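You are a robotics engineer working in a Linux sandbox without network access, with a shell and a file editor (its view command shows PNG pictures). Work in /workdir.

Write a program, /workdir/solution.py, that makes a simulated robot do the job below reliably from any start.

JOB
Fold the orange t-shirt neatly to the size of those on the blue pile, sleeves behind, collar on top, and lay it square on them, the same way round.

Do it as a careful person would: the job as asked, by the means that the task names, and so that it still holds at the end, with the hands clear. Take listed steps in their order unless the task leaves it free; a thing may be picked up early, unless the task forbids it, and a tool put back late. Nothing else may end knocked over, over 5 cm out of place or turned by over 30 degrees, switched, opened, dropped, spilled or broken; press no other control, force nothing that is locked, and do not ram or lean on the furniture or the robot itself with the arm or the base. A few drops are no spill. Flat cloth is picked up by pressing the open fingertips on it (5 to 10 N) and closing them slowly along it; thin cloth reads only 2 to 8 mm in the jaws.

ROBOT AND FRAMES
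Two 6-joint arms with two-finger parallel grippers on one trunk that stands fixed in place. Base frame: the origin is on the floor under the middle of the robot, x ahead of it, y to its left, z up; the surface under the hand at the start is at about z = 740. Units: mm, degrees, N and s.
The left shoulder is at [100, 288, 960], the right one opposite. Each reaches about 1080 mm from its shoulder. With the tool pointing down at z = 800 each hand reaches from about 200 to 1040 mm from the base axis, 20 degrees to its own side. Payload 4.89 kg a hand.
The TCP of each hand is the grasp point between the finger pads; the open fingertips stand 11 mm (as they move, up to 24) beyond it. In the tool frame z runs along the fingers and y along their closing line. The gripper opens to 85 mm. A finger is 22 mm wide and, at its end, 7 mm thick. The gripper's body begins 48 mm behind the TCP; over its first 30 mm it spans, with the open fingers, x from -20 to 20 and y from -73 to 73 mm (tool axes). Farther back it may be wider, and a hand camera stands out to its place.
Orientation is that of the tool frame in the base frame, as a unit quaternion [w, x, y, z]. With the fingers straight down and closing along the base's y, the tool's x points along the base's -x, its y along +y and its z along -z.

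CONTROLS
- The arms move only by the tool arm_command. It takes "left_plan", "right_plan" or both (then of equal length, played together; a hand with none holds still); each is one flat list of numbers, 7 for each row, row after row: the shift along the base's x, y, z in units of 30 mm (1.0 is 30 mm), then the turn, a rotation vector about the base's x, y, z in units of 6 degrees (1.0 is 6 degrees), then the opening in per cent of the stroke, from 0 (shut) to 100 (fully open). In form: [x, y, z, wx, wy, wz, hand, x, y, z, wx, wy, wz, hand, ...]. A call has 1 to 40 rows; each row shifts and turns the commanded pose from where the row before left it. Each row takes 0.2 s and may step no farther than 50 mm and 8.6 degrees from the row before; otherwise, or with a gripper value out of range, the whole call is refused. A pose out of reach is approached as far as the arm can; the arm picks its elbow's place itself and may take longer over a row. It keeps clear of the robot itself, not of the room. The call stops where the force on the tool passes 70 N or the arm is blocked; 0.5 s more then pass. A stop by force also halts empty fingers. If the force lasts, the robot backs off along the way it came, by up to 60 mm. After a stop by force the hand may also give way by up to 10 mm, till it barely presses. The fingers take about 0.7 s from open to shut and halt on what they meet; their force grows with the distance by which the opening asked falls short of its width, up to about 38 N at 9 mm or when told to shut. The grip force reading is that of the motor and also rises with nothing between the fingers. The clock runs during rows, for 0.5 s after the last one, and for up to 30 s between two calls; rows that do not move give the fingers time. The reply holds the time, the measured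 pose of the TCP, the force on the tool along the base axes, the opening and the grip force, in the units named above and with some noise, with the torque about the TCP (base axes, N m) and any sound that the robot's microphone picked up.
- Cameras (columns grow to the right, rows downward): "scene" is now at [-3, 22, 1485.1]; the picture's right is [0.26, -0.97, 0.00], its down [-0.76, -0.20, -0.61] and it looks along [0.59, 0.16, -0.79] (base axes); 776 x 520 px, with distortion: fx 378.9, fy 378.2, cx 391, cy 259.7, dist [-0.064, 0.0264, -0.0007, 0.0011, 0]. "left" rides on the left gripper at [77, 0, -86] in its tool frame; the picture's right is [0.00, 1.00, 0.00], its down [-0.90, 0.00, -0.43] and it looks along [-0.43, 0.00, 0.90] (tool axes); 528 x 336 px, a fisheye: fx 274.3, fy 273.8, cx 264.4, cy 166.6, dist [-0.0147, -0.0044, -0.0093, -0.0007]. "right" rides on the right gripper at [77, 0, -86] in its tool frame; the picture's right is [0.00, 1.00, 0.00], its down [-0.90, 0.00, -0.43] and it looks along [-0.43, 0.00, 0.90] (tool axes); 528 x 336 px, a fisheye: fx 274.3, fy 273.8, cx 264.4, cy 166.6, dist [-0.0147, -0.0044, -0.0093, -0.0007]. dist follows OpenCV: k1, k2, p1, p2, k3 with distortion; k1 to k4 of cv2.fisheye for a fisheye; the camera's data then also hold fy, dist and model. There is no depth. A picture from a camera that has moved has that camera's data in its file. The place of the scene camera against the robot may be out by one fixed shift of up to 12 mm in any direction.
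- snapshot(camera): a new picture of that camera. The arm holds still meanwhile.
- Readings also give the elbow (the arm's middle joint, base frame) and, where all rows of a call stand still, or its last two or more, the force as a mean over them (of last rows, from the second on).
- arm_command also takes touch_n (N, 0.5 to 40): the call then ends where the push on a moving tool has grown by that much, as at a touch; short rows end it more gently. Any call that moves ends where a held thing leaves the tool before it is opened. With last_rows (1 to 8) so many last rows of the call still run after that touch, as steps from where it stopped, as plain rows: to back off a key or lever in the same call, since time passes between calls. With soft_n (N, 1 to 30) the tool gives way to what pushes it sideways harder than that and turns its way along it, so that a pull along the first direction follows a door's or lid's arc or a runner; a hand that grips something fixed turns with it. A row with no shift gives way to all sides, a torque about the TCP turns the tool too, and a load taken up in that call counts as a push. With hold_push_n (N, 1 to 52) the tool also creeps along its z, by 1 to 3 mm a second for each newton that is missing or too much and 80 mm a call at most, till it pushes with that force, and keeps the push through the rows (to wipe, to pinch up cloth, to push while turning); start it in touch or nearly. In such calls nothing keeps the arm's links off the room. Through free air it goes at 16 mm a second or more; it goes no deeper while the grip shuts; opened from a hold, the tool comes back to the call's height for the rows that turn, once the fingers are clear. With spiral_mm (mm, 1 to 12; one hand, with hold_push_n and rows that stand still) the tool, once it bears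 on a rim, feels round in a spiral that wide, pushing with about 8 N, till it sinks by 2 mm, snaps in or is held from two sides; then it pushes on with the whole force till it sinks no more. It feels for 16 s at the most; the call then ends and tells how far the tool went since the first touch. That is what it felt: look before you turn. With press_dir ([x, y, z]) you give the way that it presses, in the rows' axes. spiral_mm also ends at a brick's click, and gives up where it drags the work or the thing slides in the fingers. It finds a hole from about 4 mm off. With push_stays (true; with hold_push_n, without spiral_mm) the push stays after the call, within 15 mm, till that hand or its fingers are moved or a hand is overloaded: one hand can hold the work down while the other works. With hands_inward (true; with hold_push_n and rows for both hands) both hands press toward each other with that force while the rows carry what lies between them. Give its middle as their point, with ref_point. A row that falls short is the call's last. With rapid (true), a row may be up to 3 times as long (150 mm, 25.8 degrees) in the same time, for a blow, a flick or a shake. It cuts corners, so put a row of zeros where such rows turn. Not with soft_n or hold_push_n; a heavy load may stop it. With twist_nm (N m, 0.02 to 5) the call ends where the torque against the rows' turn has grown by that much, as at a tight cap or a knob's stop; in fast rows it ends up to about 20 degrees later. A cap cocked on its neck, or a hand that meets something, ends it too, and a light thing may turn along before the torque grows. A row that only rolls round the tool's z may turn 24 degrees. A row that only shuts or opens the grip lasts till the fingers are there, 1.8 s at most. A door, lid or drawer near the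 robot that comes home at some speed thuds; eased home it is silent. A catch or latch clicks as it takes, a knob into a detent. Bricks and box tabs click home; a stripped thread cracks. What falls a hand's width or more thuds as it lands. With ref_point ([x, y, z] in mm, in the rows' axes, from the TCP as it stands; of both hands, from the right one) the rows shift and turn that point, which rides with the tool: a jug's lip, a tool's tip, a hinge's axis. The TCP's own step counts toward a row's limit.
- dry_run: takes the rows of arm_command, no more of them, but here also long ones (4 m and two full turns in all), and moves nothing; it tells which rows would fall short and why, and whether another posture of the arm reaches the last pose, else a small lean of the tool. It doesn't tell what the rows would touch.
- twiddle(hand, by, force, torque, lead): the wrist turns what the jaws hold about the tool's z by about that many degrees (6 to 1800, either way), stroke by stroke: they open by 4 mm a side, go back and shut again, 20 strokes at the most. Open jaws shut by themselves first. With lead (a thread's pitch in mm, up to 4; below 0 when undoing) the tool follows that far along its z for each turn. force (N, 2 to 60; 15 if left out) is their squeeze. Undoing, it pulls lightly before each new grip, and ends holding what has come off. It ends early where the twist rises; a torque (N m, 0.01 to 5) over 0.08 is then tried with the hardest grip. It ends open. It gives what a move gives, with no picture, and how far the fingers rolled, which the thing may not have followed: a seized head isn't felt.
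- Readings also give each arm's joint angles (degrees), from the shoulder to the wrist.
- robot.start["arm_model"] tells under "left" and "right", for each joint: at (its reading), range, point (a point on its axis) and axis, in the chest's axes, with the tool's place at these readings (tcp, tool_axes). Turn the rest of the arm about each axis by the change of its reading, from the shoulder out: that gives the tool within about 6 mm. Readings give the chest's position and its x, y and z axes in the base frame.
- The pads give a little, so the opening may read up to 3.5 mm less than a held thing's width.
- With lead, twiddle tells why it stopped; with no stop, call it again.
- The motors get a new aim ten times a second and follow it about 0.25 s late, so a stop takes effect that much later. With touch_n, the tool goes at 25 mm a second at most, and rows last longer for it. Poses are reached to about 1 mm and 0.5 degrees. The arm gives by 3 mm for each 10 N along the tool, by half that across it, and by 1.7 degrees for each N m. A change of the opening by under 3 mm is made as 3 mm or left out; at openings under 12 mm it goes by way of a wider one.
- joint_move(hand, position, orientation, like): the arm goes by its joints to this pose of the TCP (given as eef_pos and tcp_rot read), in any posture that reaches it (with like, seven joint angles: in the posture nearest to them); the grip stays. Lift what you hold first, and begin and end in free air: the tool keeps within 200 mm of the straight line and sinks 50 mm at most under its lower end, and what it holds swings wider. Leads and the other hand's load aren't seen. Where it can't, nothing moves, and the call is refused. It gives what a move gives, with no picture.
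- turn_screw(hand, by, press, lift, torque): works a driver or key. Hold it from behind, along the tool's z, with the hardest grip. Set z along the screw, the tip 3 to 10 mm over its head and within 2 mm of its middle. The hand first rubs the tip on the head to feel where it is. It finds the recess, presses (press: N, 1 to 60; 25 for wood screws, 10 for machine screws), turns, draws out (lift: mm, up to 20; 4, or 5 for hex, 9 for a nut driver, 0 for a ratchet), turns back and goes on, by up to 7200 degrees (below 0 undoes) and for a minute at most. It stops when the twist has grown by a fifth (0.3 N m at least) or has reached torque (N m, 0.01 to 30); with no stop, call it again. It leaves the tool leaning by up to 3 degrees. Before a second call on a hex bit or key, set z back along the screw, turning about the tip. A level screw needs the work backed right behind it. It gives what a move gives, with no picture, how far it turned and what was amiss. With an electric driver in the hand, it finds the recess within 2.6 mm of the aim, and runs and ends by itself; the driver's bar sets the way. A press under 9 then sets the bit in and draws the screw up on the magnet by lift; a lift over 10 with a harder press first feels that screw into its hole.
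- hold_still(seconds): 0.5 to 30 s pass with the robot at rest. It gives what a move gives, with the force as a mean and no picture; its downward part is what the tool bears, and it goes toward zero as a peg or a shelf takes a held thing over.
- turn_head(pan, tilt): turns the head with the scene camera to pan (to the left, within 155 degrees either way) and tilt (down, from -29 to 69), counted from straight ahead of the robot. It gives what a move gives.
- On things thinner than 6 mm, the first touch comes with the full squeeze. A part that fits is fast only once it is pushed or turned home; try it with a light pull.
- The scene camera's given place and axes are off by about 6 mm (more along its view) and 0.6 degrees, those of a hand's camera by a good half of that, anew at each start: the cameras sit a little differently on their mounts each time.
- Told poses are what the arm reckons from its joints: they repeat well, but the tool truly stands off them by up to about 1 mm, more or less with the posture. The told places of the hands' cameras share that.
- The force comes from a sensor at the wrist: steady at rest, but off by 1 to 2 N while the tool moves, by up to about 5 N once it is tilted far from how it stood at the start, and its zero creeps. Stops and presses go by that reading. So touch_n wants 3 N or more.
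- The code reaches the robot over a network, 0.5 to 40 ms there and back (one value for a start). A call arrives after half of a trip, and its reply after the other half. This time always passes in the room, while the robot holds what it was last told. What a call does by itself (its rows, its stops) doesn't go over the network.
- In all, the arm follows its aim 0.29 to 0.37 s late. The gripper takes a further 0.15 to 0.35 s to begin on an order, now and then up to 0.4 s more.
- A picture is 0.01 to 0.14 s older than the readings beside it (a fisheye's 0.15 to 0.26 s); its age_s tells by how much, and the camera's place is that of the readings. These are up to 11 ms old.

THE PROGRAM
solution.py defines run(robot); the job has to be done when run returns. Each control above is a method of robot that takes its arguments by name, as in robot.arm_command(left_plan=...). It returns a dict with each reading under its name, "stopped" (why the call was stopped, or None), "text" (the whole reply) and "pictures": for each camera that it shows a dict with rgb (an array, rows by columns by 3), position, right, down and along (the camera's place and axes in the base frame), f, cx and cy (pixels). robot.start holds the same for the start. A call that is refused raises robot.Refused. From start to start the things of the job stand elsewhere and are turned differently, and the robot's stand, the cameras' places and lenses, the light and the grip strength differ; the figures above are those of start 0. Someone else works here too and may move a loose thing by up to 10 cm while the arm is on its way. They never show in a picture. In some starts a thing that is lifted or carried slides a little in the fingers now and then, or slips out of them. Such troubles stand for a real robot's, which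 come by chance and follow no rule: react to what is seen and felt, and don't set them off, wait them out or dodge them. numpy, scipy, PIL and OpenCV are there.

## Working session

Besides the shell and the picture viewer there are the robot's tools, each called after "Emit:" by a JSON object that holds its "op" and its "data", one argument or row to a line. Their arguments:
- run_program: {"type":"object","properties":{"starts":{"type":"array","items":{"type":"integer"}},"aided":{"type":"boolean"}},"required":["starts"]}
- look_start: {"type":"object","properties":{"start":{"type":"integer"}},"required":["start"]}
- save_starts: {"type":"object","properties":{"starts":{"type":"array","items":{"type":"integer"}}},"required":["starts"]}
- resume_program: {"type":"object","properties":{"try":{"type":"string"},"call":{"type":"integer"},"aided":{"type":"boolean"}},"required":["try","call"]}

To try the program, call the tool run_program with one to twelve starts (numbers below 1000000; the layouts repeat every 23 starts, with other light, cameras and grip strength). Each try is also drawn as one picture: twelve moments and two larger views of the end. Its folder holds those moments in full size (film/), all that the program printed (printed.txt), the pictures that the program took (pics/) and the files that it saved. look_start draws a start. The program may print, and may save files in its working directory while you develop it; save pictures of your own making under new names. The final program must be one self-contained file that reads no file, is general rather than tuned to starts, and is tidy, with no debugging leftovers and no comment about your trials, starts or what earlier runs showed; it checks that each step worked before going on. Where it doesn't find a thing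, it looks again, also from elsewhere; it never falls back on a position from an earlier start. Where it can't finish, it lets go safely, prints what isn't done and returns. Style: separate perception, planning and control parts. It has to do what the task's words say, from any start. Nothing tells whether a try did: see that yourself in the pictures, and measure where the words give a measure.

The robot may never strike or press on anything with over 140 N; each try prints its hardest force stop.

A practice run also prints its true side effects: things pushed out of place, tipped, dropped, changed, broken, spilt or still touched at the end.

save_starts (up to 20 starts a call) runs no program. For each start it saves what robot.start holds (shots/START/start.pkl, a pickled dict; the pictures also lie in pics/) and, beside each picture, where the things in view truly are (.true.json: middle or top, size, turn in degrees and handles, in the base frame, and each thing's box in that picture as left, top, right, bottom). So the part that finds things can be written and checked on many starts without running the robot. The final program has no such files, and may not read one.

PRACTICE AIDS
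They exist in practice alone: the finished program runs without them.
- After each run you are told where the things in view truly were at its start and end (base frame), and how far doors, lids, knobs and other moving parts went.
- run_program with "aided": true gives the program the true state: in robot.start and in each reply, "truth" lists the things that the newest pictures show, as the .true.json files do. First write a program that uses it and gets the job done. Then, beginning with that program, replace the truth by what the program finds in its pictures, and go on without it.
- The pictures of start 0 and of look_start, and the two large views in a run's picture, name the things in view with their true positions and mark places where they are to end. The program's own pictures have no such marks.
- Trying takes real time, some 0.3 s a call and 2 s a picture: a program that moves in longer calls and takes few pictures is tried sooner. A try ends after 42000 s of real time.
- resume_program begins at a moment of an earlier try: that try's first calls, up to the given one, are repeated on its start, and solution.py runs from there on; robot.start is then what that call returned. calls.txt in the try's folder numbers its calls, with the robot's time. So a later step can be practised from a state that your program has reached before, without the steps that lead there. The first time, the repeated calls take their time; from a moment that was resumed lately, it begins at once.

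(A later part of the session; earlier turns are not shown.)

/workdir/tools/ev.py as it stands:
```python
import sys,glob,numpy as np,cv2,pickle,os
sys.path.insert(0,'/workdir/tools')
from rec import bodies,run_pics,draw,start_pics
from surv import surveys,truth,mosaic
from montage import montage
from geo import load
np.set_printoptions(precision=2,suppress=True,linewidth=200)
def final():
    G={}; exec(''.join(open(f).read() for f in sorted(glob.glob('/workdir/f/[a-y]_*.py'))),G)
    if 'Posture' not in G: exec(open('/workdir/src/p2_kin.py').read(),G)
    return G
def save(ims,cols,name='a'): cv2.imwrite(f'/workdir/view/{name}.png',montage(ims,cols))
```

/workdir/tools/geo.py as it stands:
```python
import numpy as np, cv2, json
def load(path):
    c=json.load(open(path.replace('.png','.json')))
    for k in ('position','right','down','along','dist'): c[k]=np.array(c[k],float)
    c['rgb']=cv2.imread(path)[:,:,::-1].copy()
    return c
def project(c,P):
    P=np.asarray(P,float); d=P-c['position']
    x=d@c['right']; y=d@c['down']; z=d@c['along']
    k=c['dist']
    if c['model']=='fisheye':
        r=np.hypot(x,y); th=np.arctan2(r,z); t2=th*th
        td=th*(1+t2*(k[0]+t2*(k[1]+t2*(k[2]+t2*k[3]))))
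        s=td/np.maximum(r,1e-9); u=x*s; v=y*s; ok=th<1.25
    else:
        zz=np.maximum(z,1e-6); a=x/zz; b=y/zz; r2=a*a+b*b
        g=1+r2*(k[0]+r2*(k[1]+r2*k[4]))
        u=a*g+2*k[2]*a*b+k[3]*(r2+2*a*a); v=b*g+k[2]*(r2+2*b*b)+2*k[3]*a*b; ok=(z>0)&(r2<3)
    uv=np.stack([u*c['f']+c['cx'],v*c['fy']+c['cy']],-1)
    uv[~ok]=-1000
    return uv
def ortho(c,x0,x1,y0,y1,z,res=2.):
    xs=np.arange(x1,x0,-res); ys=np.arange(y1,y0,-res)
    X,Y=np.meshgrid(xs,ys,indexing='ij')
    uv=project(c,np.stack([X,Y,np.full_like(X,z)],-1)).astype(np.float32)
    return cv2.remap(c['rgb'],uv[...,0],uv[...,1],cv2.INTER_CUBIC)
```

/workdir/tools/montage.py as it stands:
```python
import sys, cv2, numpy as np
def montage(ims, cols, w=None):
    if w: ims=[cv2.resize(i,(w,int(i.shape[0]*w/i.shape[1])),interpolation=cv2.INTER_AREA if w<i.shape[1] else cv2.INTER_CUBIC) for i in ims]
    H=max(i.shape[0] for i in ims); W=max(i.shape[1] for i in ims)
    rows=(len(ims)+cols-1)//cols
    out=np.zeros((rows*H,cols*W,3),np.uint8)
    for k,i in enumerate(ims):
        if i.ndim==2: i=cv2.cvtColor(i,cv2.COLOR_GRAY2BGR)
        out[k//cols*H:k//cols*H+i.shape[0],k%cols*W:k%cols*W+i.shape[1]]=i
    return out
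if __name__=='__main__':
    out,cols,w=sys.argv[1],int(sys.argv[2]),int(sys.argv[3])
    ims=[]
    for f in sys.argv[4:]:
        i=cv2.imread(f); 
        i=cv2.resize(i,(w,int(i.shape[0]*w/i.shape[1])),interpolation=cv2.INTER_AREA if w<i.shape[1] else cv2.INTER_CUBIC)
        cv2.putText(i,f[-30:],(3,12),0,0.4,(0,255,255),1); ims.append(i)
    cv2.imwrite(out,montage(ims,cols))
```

View /workdir/view/a.png

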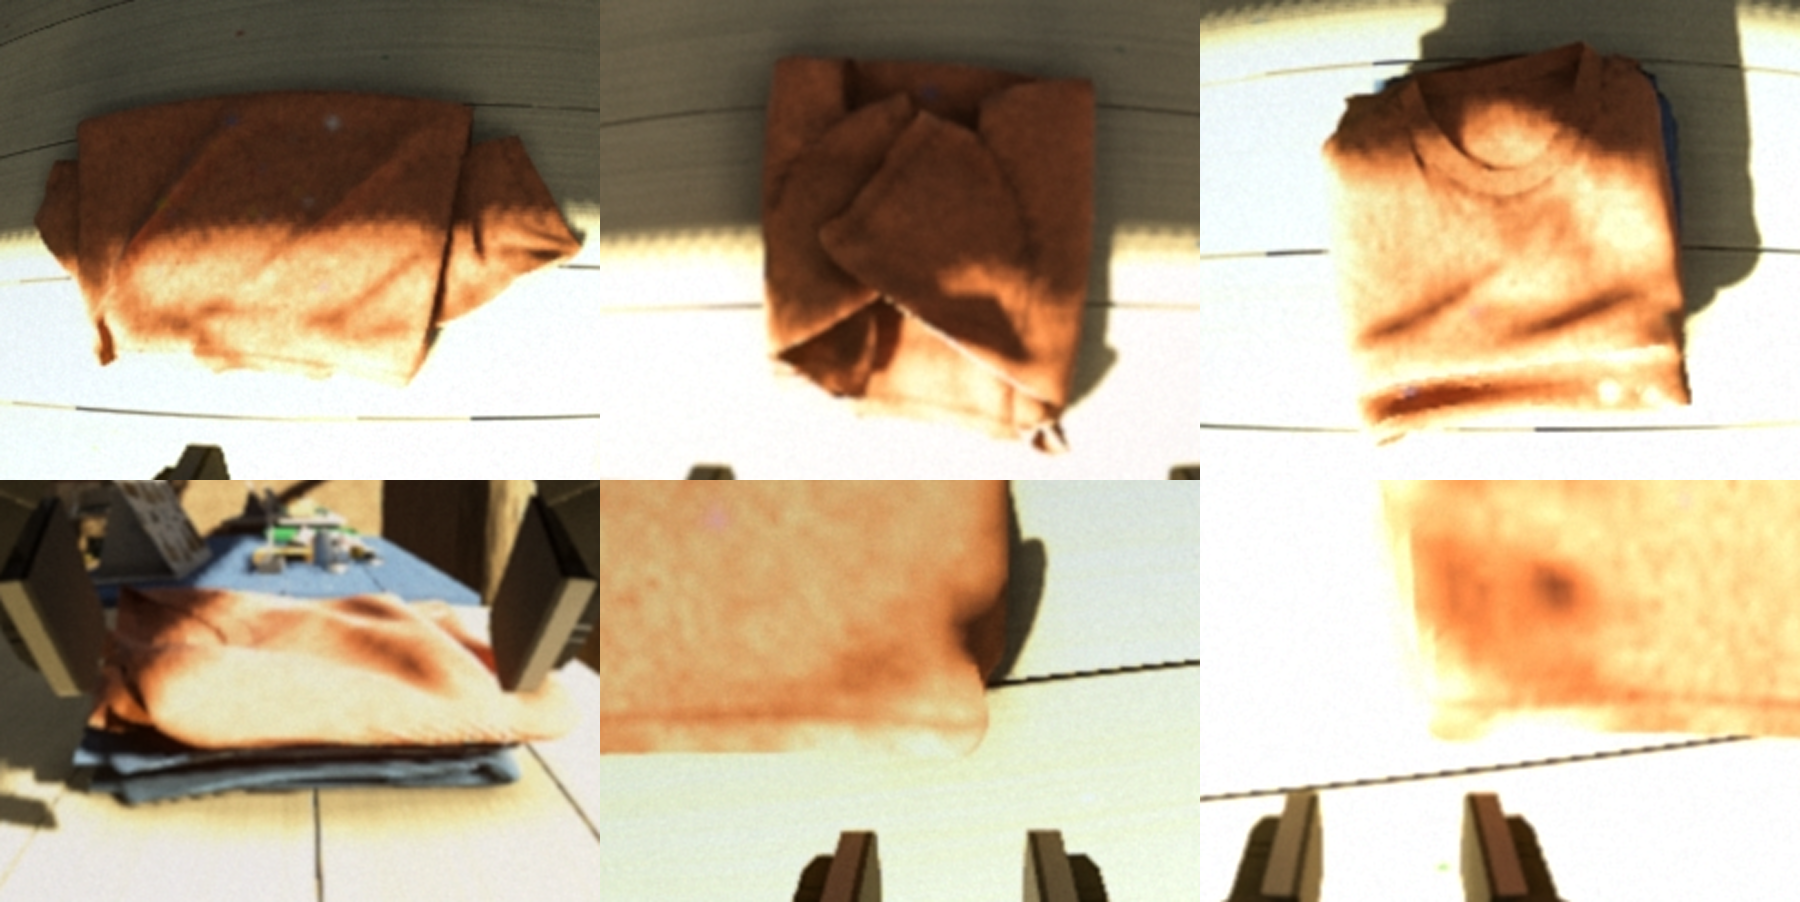

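```bash
cd /workdir && cat /tmp/fp.py; python3 /tmp/fp.py; cat x/v1.py; cut -c1-170 runs/018_start13/debug.txt | sed 's/ F\[[^]]*\]//g' | uniq | head -60
```

```text
import sys; sys.path.insert(0,'/workdir/tools')
from ev import *
G=final()
for n,p in surveys(G).items():
    sh,pl=truth(p); t=G['find_table'](p[:3]); L=G['Layout'](t,G['Frame'](pl['centre'],pl['yaw']-90)); f=L.folding_place()
    print(n,'near',round(t[0]),f.origin.round(),f.turn,'landing',L.landing(f),end=' | ')
0 near 292 [465. 319.] -10.0 landing -130 | 1 near 448 [498. 288.] -5.0 landing -20 | 2 near 498 [608.  82.] -5.0 landing -80 | 3 near 348 [425. 338.] -5.0 landing -40 | 4 near 598 [628.  11.] 0.0 landing -20 | 5 near 342 [565. 186.] -10.0 landing -170 | 6 near 448 [598.  71.] 0.0 landing -130 | 7 near 208 [705. -44.] 180.0 landing -170 | 8 near 208 [725. -82.] 180.0 landing -170 | 9 near 498 [608.  68.] 0.0 landing -90 | 10 near 202 [ 725. -295.] 180.0 landing -170 | 11 near 398 [588.  15.] 0.0 landing -170 | 12 near 248 [485. 253.] -5.0 landing -170 | 13 near 398 [588.  72.] 0.0 landing -170 | 14 near 298 [485. 100.] 0.0 landing -170 | 15 near 198 [445.   0.] 0.0 landing -170 | 16 near 248 [525. 186.] -5.0 landing -170 | 17 near 352 [565. 173.] -10.0 landing -170 | 18 near 148 [705. -45.] 180.0 landing -170 | 19 near 652 [682. 115.] 0.0 landing -20 | 20 near 258 [705.   0.] 180.0 landing -170 | 22 near 548 [578. 133.] 0.0 landing -20 | @wrapped
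def run(p):
    job = hem_state(p); hands = job.hands; place = job.layout.folding_place()
    hands.turn_head(0, 38)
    yaws, span = hands.yaws(place), 330
    def go(way, step=48, settle=0): hands.move(together([pair(place, yaws, a, h, span) for a, h in way]), step, settle)
    def report(name):
        hands.pictures('scene', 'left', 'right')
        T = p.log[-1]['truth'] or p.log[-3]['truth']; T = T['things'] if isinstance(T, dict) else T
        for t in T:
            if 'orange' in t['name']: print(name, fmt(place.local(t['neck'])), [fmt(place.local(c)) + str(c[2] - 740) for c in t['own_corners'][2:]], t.get('lies_open'))
    go([(340, 200)], 80)
    for name, a0, way, step in (('base', -50, ((-30, 464), (150, 325), (325, 200)), 48),
                          ('drag', -170, ((-150, 464), (30, 325), (205, 200), (325, 200)), 48),
                          ('fast', -50, ((-30, 464), (150, 325), (325, 200)), 120),
                          ('lowdrag', -170, ((-150, 464), (30, 300), (200, 130), (380, 110), (325, 200)), 48),
                          ('steep', -50, ((-40, 464), (60, 300), (200, 150), (380, 110), (325, 200)), 48)):
        go([(a0, 510)], 80, 3)
        if name in ('base', 'drag'): report('hang')
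        go(way, step, 1)
        report(name)
      folding_place F(445,66,0.0)
#1 <module>/turn_head t62.1 W865  | [519,299,744] y-9 l0 w2.9 | [458,-24,743] y-10 l0 w2.5
#2 go t63.8 W898  | [784,231,939] y-0 l0 w2.9 | [784,-100,938] y0 l0 w2.5
#3 go t66.4 W938  | [395,231,1249] y-0 l0 w2.9 | [396,-99,1249] y-0 l0 w2.5
      truth [[382,231,1247],[380,-100,1254],[414,-98,877],[457,270,911]] neck [455.0, 82.0, 815.0] top 1266.0
      truth [[382,231,1247],[380,-100,1254],[419,-95,876],[452,271,910]] neck [455.0, 82.0, 815.0] top 1266.0
      truth [[382,231,1247],[380,-100,1254],[422,-94,875],[447,271,910]] neck [454.0, 82.0, 815.0] top 1266.0
>>> hang [9.0,16.3] ['[-23.0,-159.7]135.0', '[2.0,205.3]170.0'] 0.23
#7 go t69.8 W995  | [770,230,939] y-0 l0 w2.9 | [770,-99,940] y0 l0 w2.5
      truth [[757,231,937],[755,-100,945],[597,-151,743],[634,261,741]] neck [471.0, 83.0, 742.0] top 956.0
>>> base [26.0,17.3] ['[152.0,-216.7]3.0', '[189.0,195.3]1.0'] 0.6
#11 go t72.8 W1042  | [275,231,1250] y-0 l0 w2.9 | [275,-99,1250] y0 l0 w2.5
      truth [[261,231,1248],[260,-100,1255],[301,-106,877],[336,280,909]] neck [333.0, 81.0, 814.0] top 1267.0
      truth [[261,231,1248],[260,-100,1255],[304,-101,876],[337,280,909]] neck [339.0, 82.0, 815.0] top 1267.0
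      truth [[261,231,1248],[260,-100,1255],[307,-98,876],[336,278,909]] neck [344.0, 82.0, 816.0] top 1267.0
>>> hang [-101.0,16.3] ['[-138.0,-163.7]136.0', '[-109.0,212.3]169.0'] 0.24
#15 go t76.8 W1106  | [770,231,940] y0 l0 w2.9 | [770,-99,940] y0 l0 w2.5
      truth [[757,230,938],[755,-99,945],[570,-174,741],[582,315,747]] neck [488.0, 90.0, 742.0] top 957.0
>>> drag [43.0,24.3] ['[125.0,-239.7]1.0', '[137.0,249.3]7.0'] 0.64
#19 go t79.6 W1160  | [395,230,1250] y-0 l0 w2.9 | [396,-99,1250] y0 l0 w2.5
#20 go t81.5 W1194  | [770,231,939] y0 l0 w2.9 | [770,-100,940] y-0 l0 w2.5
      truth [[757,231,938],[755,-101,944],[588,-85,741],[594,338,747]] neck [482.0, 88.0, 742.0] top 956.0
      truth [[757,231,938],[755,-101,945],[588,-85,741],[594,338,747]] neck [482.0, 88.0, 742.0] top 957.0
>>> fast [37.0,22.3] ['[143.0,-150.7]1.0', '[149.0,272.3]7.0'] 0.64
#24 go t84.4 W1253  | [275,231,1251] y0 l0 w2.9 | [275,-99,1250] y-0 l0 w2.5
#25 go t89.5 W1345  | [770,231,941] y-0 l0 w2.9 | [770,-99,941] y-0 l0 w2.5
      truth [[757,231,939],[755,-100,946],[584,-114,741],[623,276,741]] neck [467.0, 90.0, 742.0] top 958.0
      truth [[757,231,939],[755,-100,946],[584,-114,741],[623,276,741]] neck [467.0, 90.0, 742.0] top 957.0
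      truth [[757,231,939],[756,-100,946],[584,-114,741],[623,276,741]] neck [467.0, 90.0, 742.0] top 957.0
>>> lowdrag [22.0,24.3] ['[139.0,-179.7]1.0', '[178.0,210.3]1.0'] 0.65
#29 go t92.3 W1397  | [395,231,1250] y-0 l0 w2.9 | [395,-99,1251] y0 l0 w2.5
#30 go t96.7 W1467  | [771,231,940] y0 l0 w2.9 | [770,-99,940] y-0 l0 w2.5
      truth [[758,231,938],[755,-100,945],[572,-86,741],[620,238,741]] neck [467.0, 90.0, 742.0] top 957.0
>>> steep [22.0,24.3] ['[127.0,-151.7]1.0', '[175.0,172.3]1.0'] 0.63
```

```bash
cd /workdir && cat > /tmp/r1.py <<'E'
import sys; sys.path.insert(0,'/workdir/tools')
from ev import *
G=final()
for h in (0,15,120,155,200,250,510):
    row=[]
    for lean in (0,10,20,30,40,50,60):
        r=600
        while G['Posture']('left',G['Pose'](G['above']((60+r*.95,420-r*.312),h),0,G['heading'](-18+12)*lean)).stretch<790: r+=2
        row.append(r)
    print(h,row)
E
python3 /tmp/r1.py; cat /tmp/w2.py; head -70 runs/023_start26/calls.txt | tail -18
```

```text
0 [900, 944, 984, 1016, 1040, 1054, 1056]
15 [898, 944, 984, 1016, 1042, 1056, 1058]
120 [884, 932, 976, 1014, 1042, 1064, 1074]
155 [876, 924, 970, 1008, 1040, 1062, 1074]
200 [862, 912, 960, 1000, 1036, 1060, 1074]
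250 [844, 896, 946, 990, 1026, 1054, 1072]
510 [676, 740, 804, 864, 918, 966, 1000]
import sys; sys.path.insert(0,'/workdir/tools')
from ev import *
G=final(); globals().update({k:v for k,v in G.items() if k[0]!='_'})
B=run_pics(G,'021_start27'); cam0=B['058_left']
def cam(hand,pose):
    R=pose.rotation(); c=dict(cam0); tcp=pose.tip-TIP*R.apply([0,0,1])
    c.update(position=tcp+R.apply([77,0,-86]),right=R.apply([0,1,0]),down=R.apply([-.9,0,-.43]),along=R.apply([-.43,0,.9]),bodies=Posture(hand,pose).rods(2)); return c
res=[]
for along,height in ((140,165),(180,160),(160,170),(200,155)):
  for dy in (-90,-75,-60,-45,-35,0):
    for lx in (0,-9,-18):
      for ly in (15,0,-8,-16,-24):
        sc=[]
        for p,turn in ((560,0),(690,0),(725,180),(650,180)):
            place=Frame((p,0),turn); hand='left'; sd=place.side(hand)
            pose=within_reach(hand,Pose(above(place.place((along,165*sd)),height),dy*sd,(lx,ly))); c=cam(hand,pose)
            pts=np.array([above(place.place((a,y*sd)),2) for a in range(-40,101,20) for y in range(-40,161,20)])
            px,_=project(c,pts); ok=inside((0,527,0,335),px,8)&~hidden(c,pts)
            # hem band
            hem=pose.tip; d=pts-c['position']; t=(hem[2]-c['position'][2])/d[:,2]; xs=c['position'][0]+t*d[:,0]; ys=c['position'][1]+t*d[:,1]
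            ok&=~(((xs-hem[0])*sd>-25)&(ys<hem[1]+10))
            sc.append(ok.mean())
        res.append((min(sc),along,height,dy,lx,ly,np.round(sc,2)))
for r in sorted(res,key=lambda r:-r[0]+.001*abs(r[3])+.002*abs(r[4])+.002*abs(r[5]))[:14]: print(r[1:])
print([r[1:] for r in res if r[3:6]==(-35,-18,-8)])
53 81.4 s snapshot
54 81.4 s snapshot
55 83.1 s arm_command
56 84.5 s arm_command
57 87.1 s arm_command
58 92.9 s arm_command
59 92.9 s snapshot
60 93.0 s snapshot
61 96.7 s arm_command
62 98.6 s arm_command
63 100.6 s arm_command
64 100.6 s snapshot
65 100.7 s snapshot
66 102.0 s turn_head
67 103.9 s arm_command
68 103.9 s snapshot
69 104.0 s snapshot
70 104.0 s snapshot
```

```bash
cd /workdir && ls && wc -l f/*.py && cat mkf.sh && cat f/a_head.py f/b_see.py
```

```text
__pycache__
f
mk.sh
mkf.sh
old
pics
runs
shots
solution.py
src
start0
tools
view
x
  100 f/a_head.py
  226 f/b_see.py
  114 f/c_find.py
  342 f/d_plan.py
  180 f/e_act.py
  281 f/g_job.py
   73 f/z_debug.py
 1316 total
#!/bin/bash
# mkf.sh [extra files]: builds solution.py from f/ (plus development extras)
cd /workdir; cat f/[a-y]_*.py "$@" > solution.py; python3 -m py_compile solution.py && wc -l solution.py
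"""Folds the crumpled orange t-shirt and lays it on the blue pile.

The shirt is spread by passing it from corner to corner until both hands hold its hem. It is laid face
down and folded in half, its sides are folded in, and it is turned over onto the pile.
Lengths are in mm and angles in degrees; heights count from the table's top.
"""
from itertools import product

import cv2
import numpy as np
from scipy.spatial.transform import Rotation

HANDS = ("left", "right")
SIDE = {"left": 1, "right": -1}
OTHER = {"left": "right", "right": "left"}
ATTEMPTS = 8
TABLE_Z = 740.0
TIP = 23.0  # from the TCP to the ends of the nearly shut fingers

# The t-shirt laid flat, in a frame between its neck points that points toward the hem.
LENGTH = 470.0
NECK, SLEEVE_TIP, SLEEVE_END, ARMPIT, HEM = np.array([(0, 58), (114, 260), (197, 216), (195, 172), (LENGTH, 173)], float)
# The folded ones, in a frame at their middle that points away from the collar.
PILE_SIZE, PILE_TOP, PILE_HEIGHT = np.array([244.0, 215.0]), np.array([228.0, 200.0]), 41.0
FOLD = 238.0  # where the shirt is folded across
CREASE = 85.0  # where its sides are folded in


class Setback(Exception):
    """A step did not turn out as it should."""


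# ---------------------------------------------------------------- Geometry

def unit(v):
    v = np.asarray(v, float)
    return v / max(np.linalg.norm(v), 1e-9)


def heading(degrees):
    return np.array([np.cos(np.radians(degrees)), np.sin(np.radians(degrees))])


def angle(v):
    return float(np.degrees(np.arctan2(v[1], v[0])))


def wrap(degrees, period=360):
    return (degrees + period / 2) % period - period / 2


def leftward(v):
    return np.array([-v[1], v[0]])


def mirror(points, side=-1):
    return np.asarray(points, float) * (1, side)


def distance(a, b):
    return float(np.linalg.norm(np.asarray(a)[:2] - np.asarray(b)[:2]))


def above(xy, height):
    return np.array([xy[0], xy[1], TABLE_Z + height], float)


def around(xy, radius):
    return xy[0] - radius, xy[0] + radius, xy[1] - radius, xy[1] + radius


def inside(bounds, xy, margin=0.0):
    x, y = xy[..., 0], xy[..., 1]
    return (x > bounds[0] + margin) & (x < bounds[1] - margin) & (y > bounds[2] + margin) & (y < bounds[3] - margin)


class Frame:
    """A place and a direction in the table's plane; local points are (along, to the left)."""

    def __init__(self, origin, turn):
        self.origin, self.turn = np.array(origin[:2], float), float(turn)
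        self.axes = np.array([heading(turn), heading(turn + 90)])

    def place(self, local):
        return self.origin + np.asarray(local, float) @ self.axes

    def direction(self, local):
        return np.asarray(local, float) @ self.axes

    def local(self, point):
        return (np.asarray(point, float)[..., :2] - self.origin) @ self.axes.T

    def moved(self, along=0.0, left=0.0, turn=0.0):
        return Frame(self.place((along, left)), self.turn + turn)

    def side(self, hand):
        """+1 if that hand works on this frame's left, else -1."""
        return SIDE[hand] if self.axes[0][0] > 0 else -SIDE[hand]


# ---------------------------------------------------------------- Perception

def project(camera, points):
    """Pixels of points in the base frame, and their distances from the lens."""
    d = np.asarray(points, float) - camera["position"]
    x, y, z = d @ camera["right"], d @ camera["down"], d @ camera["along"]
    k = camera["dist"]
    if camera["model"] == "fisheye":
        r = np.maximum(np.hypot(x, y), 1e-9)
        t = np.arctan2(r, z)
        bent = t * np.polyval([k[3], k[2], k[1], k[0], 1], t * t)
        u, v, seen = x * bent / r, y * bent / r, t < 1.02
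    else:
        a, b = x / np.maximum(z, 1e-6), y / np.maximum(z, 1e-6)
        r2 = np.minimum(a * a + b * b, 9)
        gain = np.polyval([k[4], k[1], k[0], 1], r2)
        u = a * gain + 2 * k[2] * a * b + k[3] * (r2 + 2 * a * a)
        v = b * gain + k[2] * (r2 + 2 * b * b) + 2 * k[3] * a * b
        seen = r2 < 3
    pixels = np.stack([u * camera["f"] + camera["cx"], v * camera["fy"] + camera["cy"]], -1)
    pixels[~seen] = -1000
    return pixels.astype(np.float32), np.linalg.norm(d, axis=-1)


def hidden(camera, points):
    """Which points lie behind a part of the robot (camera["bodies"]: rods with radii)."""
    rays = points - camera["position"]
    rays /= np.linalg.norm(rays, axis=-1, keepdims=True)
    covered = np.zeros(points.shape[:-1], bool)
    for a, b, radius in camera["bodies"]:
        steps = int(np.linalg.norm(b - a) / (0.6 * radius)) + 2
        for ball in np.linspace(a, b, steps) - camera["position"]:
            if ball @ ball > (1.1 * radius) ** 2:
                covered |= rays @ ball > np.sqrt(ball @ ball - radius ** 2)
    return covered


def glare_level(red):
    """The level at which the red saturates, which slopes across the picture; None if it nowhere does."""
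    flat = (red > 205) & (cv2.morphologyEx(red, cv2.MORPH_GRADIENT, disc(2)) < 6)
    if flat.sum() < 1500:
        return None
    terms = np.dstack([np.ones_like(red), *(index - index[flat].mean() for index in np.indices(red.shape))])
    level = np.percentile(red[flat], 90)
    for slack in (20, 6, 3, 3):
        chosen = flat & (red > level - slack)
        known = terms[chosen]
        level = terms @ np.linalg.solve(known.T @ known + np.diag([0, 2e5, 2e5]), known.T @ red[chosen])
    return np.clip(level, 200, 255).astype(np.float32)


def balanced(rgb):
    """The picture scaled so that its glare is white, and the table's tone in it.

    The tone is the table's redness (r - g) / r in the shade and its blue level in the sun.
    """
    smooth = cv2.GaussianBlur(rgb.astype(np.float32), (0, 0), 0.7)
    level = glare_level(smooth[..., 0])
    if level is not None:
        smooth *= (level.max() / level)[..., None]
    pixels = smooth.reshape(-1, 3)[::5]
    glare = pixels[pixels.sum(1) >= np.percentile(pixels.sum(1), 98)].mean(0)
    gain = 255 / (glare if glare.min() > 205 else np.float32(max(glare.max(), 235)))
    r, g, b = (pixels * gain).T
    shaded, sunlit = (r > 50) & (r < 215) & (g < 1.03 * r) & (g > 0.79 * r) & (b < 0.95 * g), (r > 235) & (g > r - 20)
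    return smooth * gain, (np.percentile(1 - g[shaded] / r[shaded], 35) if shaded.sum() > 300 else 0.08,
                           np.percentile(b[sunlit], 55) if sunlit.sum() > 300 else 230)


def disc(radius):
    return cv2.getStructuringElement(cv2.MORPH_ELLIPSE, (2 * int(radius) + 1,) * 2)


def shadow_rim(shadow, pale, light, cell):
    """A shadow with its soft rim: the cells near it, and the pale ones in which the light rises steadily from there."""
    light = cv2.GaussianBlur(light, (0, 0), 3 / cell)
    shadow = cv2.morphologyEx(shadow.astype(np.uint8), cv2.MORPH_OPEN, disc(5 / cell))
    reached = shadow > 0
    for _ in range(5):
        reached |= pale & (light > cv2.erode(np.where(reached, light, 999), disc(18 / cell)) + 2)
    return reached | (cv2.dilate(shadow, disc(18 / cell)) > 0)


def orange(r, g, b, tone, cell):
    """Per cell: +1 for orange cloth, -1 for anything else, and how far that can be trusted."""
    needed = np.minimum(3 + r * (tone[0] + 0.12), 20 + 170 * tone[0])
    vote = np.clip((r - g - needed) / (0.35 * needed + 2), -1, 1)
    trust = np.interp(g, [225, 245], [1, 0.02]) * np.interp(r, [12, 30], [0.05, 1])
    # Cloth in full sun fades to the same cream as the table does at the rim of a shadow.
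    faded = np.clip(np.maximum(r - g - 22, np.interp(tone[1], [140, 240, 253], [100, 200, 222]) - b) / 11, -1, 1)
    doubtful = shadow_rim((r > 20) & (r < 235) & (vote < -0.3), (r - g < 28) & (b > 0.765 * g), b, cell)
    faded = np.where(doubtful, np.minimum(faded, np.maximum(r - g - 42, 0) / 11), faded)
    sunlit = (r > 243) & (faded > vote)
    vote = np.maximum(np.where(sunlit, faded, vote), np.interp(g, [235, 250], [-1, -0.7]))
    return vote, np.where(sunlit & (faded > 0), np.maximum(trust, 0.2), trust)


def blue(r, g, b, tone, cell):
    return np.clip((b - 1.05 * r - 2) / (0.03 * b + 2), -1, 1), np.interp(r, [235, 250], [1, 0.05])


def bare(r, g, b, tone, cell):
    """+1 for the table's own top, -1 for the browner ground and for anything blue."""
    pale = np.clip((r * (tone[0] + 0.07) - (r - g)) / (0.03 * r + 1), -1, 1)
    return np.minimum(pale, -blue(r, g, b, tone, cell)[0]), np.interp(r, [15, 40], [0.05, 1])


class TopView:
    """What pictures show of a level plane, as a map from +1 (yes) over 0 (not seen) to -1 (no)."""

    def __init__(self, pictures, bounds, table=None, judge=orange, height=2.0, cell=2.0):
        self.corner, self.cell = np.array([bounds[0], bounds[2]], float), cell
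        x, y = np.meshgrid(np.arange(bounds[0], bounds[1], cell), np.arange(bounds[2], bounds[3], cell), indexing="ij")
        self.xy = np.stack([x, y], -1)
        points = np.stack([x, y, np.full_like(x, TABLE_Z + height)], -1)
        self.layers = [self._layer(camera, points, judge) for camera in pictures]
        total = sum(weight for _, _, weight in self.layers)
        votes = sum(vote * weight for _, vote, weight in self.layers) / (total + 0.002)
        filled = cv2.morphologyEx(votes.astype(np.float32), cv2.MORPH_CLOSE, disc(4.5 / cell))
        self.map = cv2.morphologyEx(filled, cv2.MORPH_OPEN, disc(3 / cell))
        if table is not None:
            self.map[~inside(table, self.xy, 8)] = -0.3

    def _layer(self, camera, points, judge):
        pixels, reach = project(camera, points)
        picture, tone = balanced(camera["rgb"])
        colours = cv2.remap(picture, pixels, None, cv2.INTER_LINEAR)
        framed = inside((0, picture.shape[1] - 1, 0, picture.shape[0] - 1), pixels, 2)
        covered = cv2.resize(hidden(camera, points[::3, ::3]).astype(np.float32), framed.shape[::-1]) > 0.01
        vote, trust = judge(*np.moveaxis(colours, -1, 0), tone, self.cell)
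        return colours, vote, trust * (framed & ~covered) * (550 / reach) ** 6

    def at(self, points, image=None):
        cells = ((np.asarray(points) - self.corner) / self.cell).astype(np.float32)
        flat = cells.reshape(-1, 2)[:, ::-1]
        flat = np.resize(flat, (len(flat) // 1000 + 1, 1000, 2))
        values = cv2.remap(self.map if image is None else image, flat, None, cv2.INTER_LINEAR)
        return values.ravel()[:cells.size // 2].reshape(cells.shape[:-1])

    def blob(self, near=None):
        """The points of the largest patch, or of a large one nearest to a place."""
        mask = cv2.morphologyEx((self.map > 0.1).astype(np.uint8), cv2.MORPH_OPEN, disc(4.5 / self.cell))
        joined = cv2.morphologyEx(mask, cv2.MORPH_CLOSE, disc(11 / self.cell))
        count, labels, stats, _ = cv2.connectedComponentsWithStats(joined)
        if count < 2:
            return np.zeros((0, 2))
        areas = stats[1:, cv2.CC_STAT_AREA]
        patches = [self.xy[labels == i + 1] for i in np.argsort(-areas) if areas[i] > 0.2 * areas.max()]
        if near is None:
            return patches[0]
        return min(patches, key=lambda patch: np.linalg.norm(patch - near, axis=1).min())

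    def edges(self, points, normals, span, blur=9):
        """How far along each normal the map steps from yes to no, and how clearly (0 to 1)."""
        offsets = np.arange(-span - blur, span + blur + 1.0)
        profile = self.at(points[:, None] + normals[:, None] * offsets[:, None])
        kernel = np.array([[1] * blur + [0] + [-1] * blur], np.float32) / (2 * blur)
        step, offsets = cv2.filter2D(profile, -1, kernel)[:, blur:-blur], offsets[blur:-blur]
        best = np.argmax(step - 0.1 * np.abs(offsets) / span, axis=1)
        return offsets[best], step[np.arange(len(best)), best]


def outline(*lines, spacing=8.0):
    """Points and outward normals along lines that have the cloth on their left."""
    points, normals = [], []
    for line in lines:
        for a, b in zip(np.array(line[:-1], float), np.array(line[1:], float)):
            count = max(1, round(distance(a, b) / spacing))
            points += [a + (b - a) * (i + 0.5) / count for i in range(count)]
            normals += [-leftward(unit(b - a))] * count
    return np.array(points), np.array(normals)


def symmetric(*line):
    """The outline of a line on a frame's left and of its mirror image."""
    return outline(line, mirror(line[::-1]))


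def box(length, width):
    return symmetric((length / 2, 0), (length / 2, width / 2), (-length / 2, width / 2), (-length / 2, 0))


def fit_outline(view, shape, guess, shift=60.0, turn=15.0):
    """The frame near a guess in which an outline matches the view, and how well (1 at best)."""
    points, normals = shape
    middle = points.mean(0)
    steps = np.arange(-shift, shift + 1, 7.0)
    shifts = np.stack(np.meshgrid(steps, steps), -1).reshape(-1, 1, 2)
    best = -np.inf
    for extra in np.arange(-turn, turn + 0.1, 2.5):
        frame = Frame(guess.place(middle), guess.turn + extra).moved(*-middle)
        p, n = frame.place(points[::2]), frame.direction(normals[::2])
        score = (view.at(p - 8 * n + shifts) - view.at(p + 8 * n + shifts)).mean(1)
        score -= 0.1 * np.linalg.norm(shifts[:, 0], axis=1) / 100
        if score.max() > best:
            best, found = score.max(), Frame(frame.origin + shifts[score.argmax(), 0], frame.turn)
    levers = points - middle
    slopes = np.column_stack([normals, (levers[:, 0] * normals[:, 1] - levers[:, 1] * normals[:, 0]) / 100])
    for span in (14, 12, 10, 10):
        offsets, clear = view.edges(found.place(points), found.direction(normals), span)
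        weighted = slopes.T * np.clip(clear - 0.4, 0, 1) / (1 + (offsets / (0.4 * span)) ** 2)
        along, left, twist = np.linalg.solve(weighted @ slopes + 0.3 * np.eye(3), weighted @ offsets)
        found = found.moved(*(middle + (along, left)), np.degrees(twist / 100)).moved(*-middle)
    return found, float(np.clip(clear, 0, 1).mean())


def best_run(values):
    """Start and end of the stretch with the largest sum."""
    sums = np.concatenate([[0], np.cumsum(values)])
    end = np.argmax(sums - np.minimum.accumulate(sums))
    return np.argmin(sums[:end + 1]), end


def find_table(pictures):
    """The table's top as (near, far, right, left), or None."""
    view = TopView(pictures, (150, 1550, -1000, 1000), judge=bare, height=0, cell=5)
    votes = np.clip(8 * view.map, -1, 1) - 0.05
    right, left = votes.shape[1] // 4, 3 * votes.shape[1] // 4
    for _ in range(3):
        near, far = best_run(votes[:, right:left].sum(1))
        right, left = best_run(votes[near:far].sum(0))
    if min(far - near, left - right) * view.cell < 500:
        return None
    return tuple(view.corner[[0, 0, 1, 1]] + view.cell * (np.array([near, far, right, left]) - 0.5))
```

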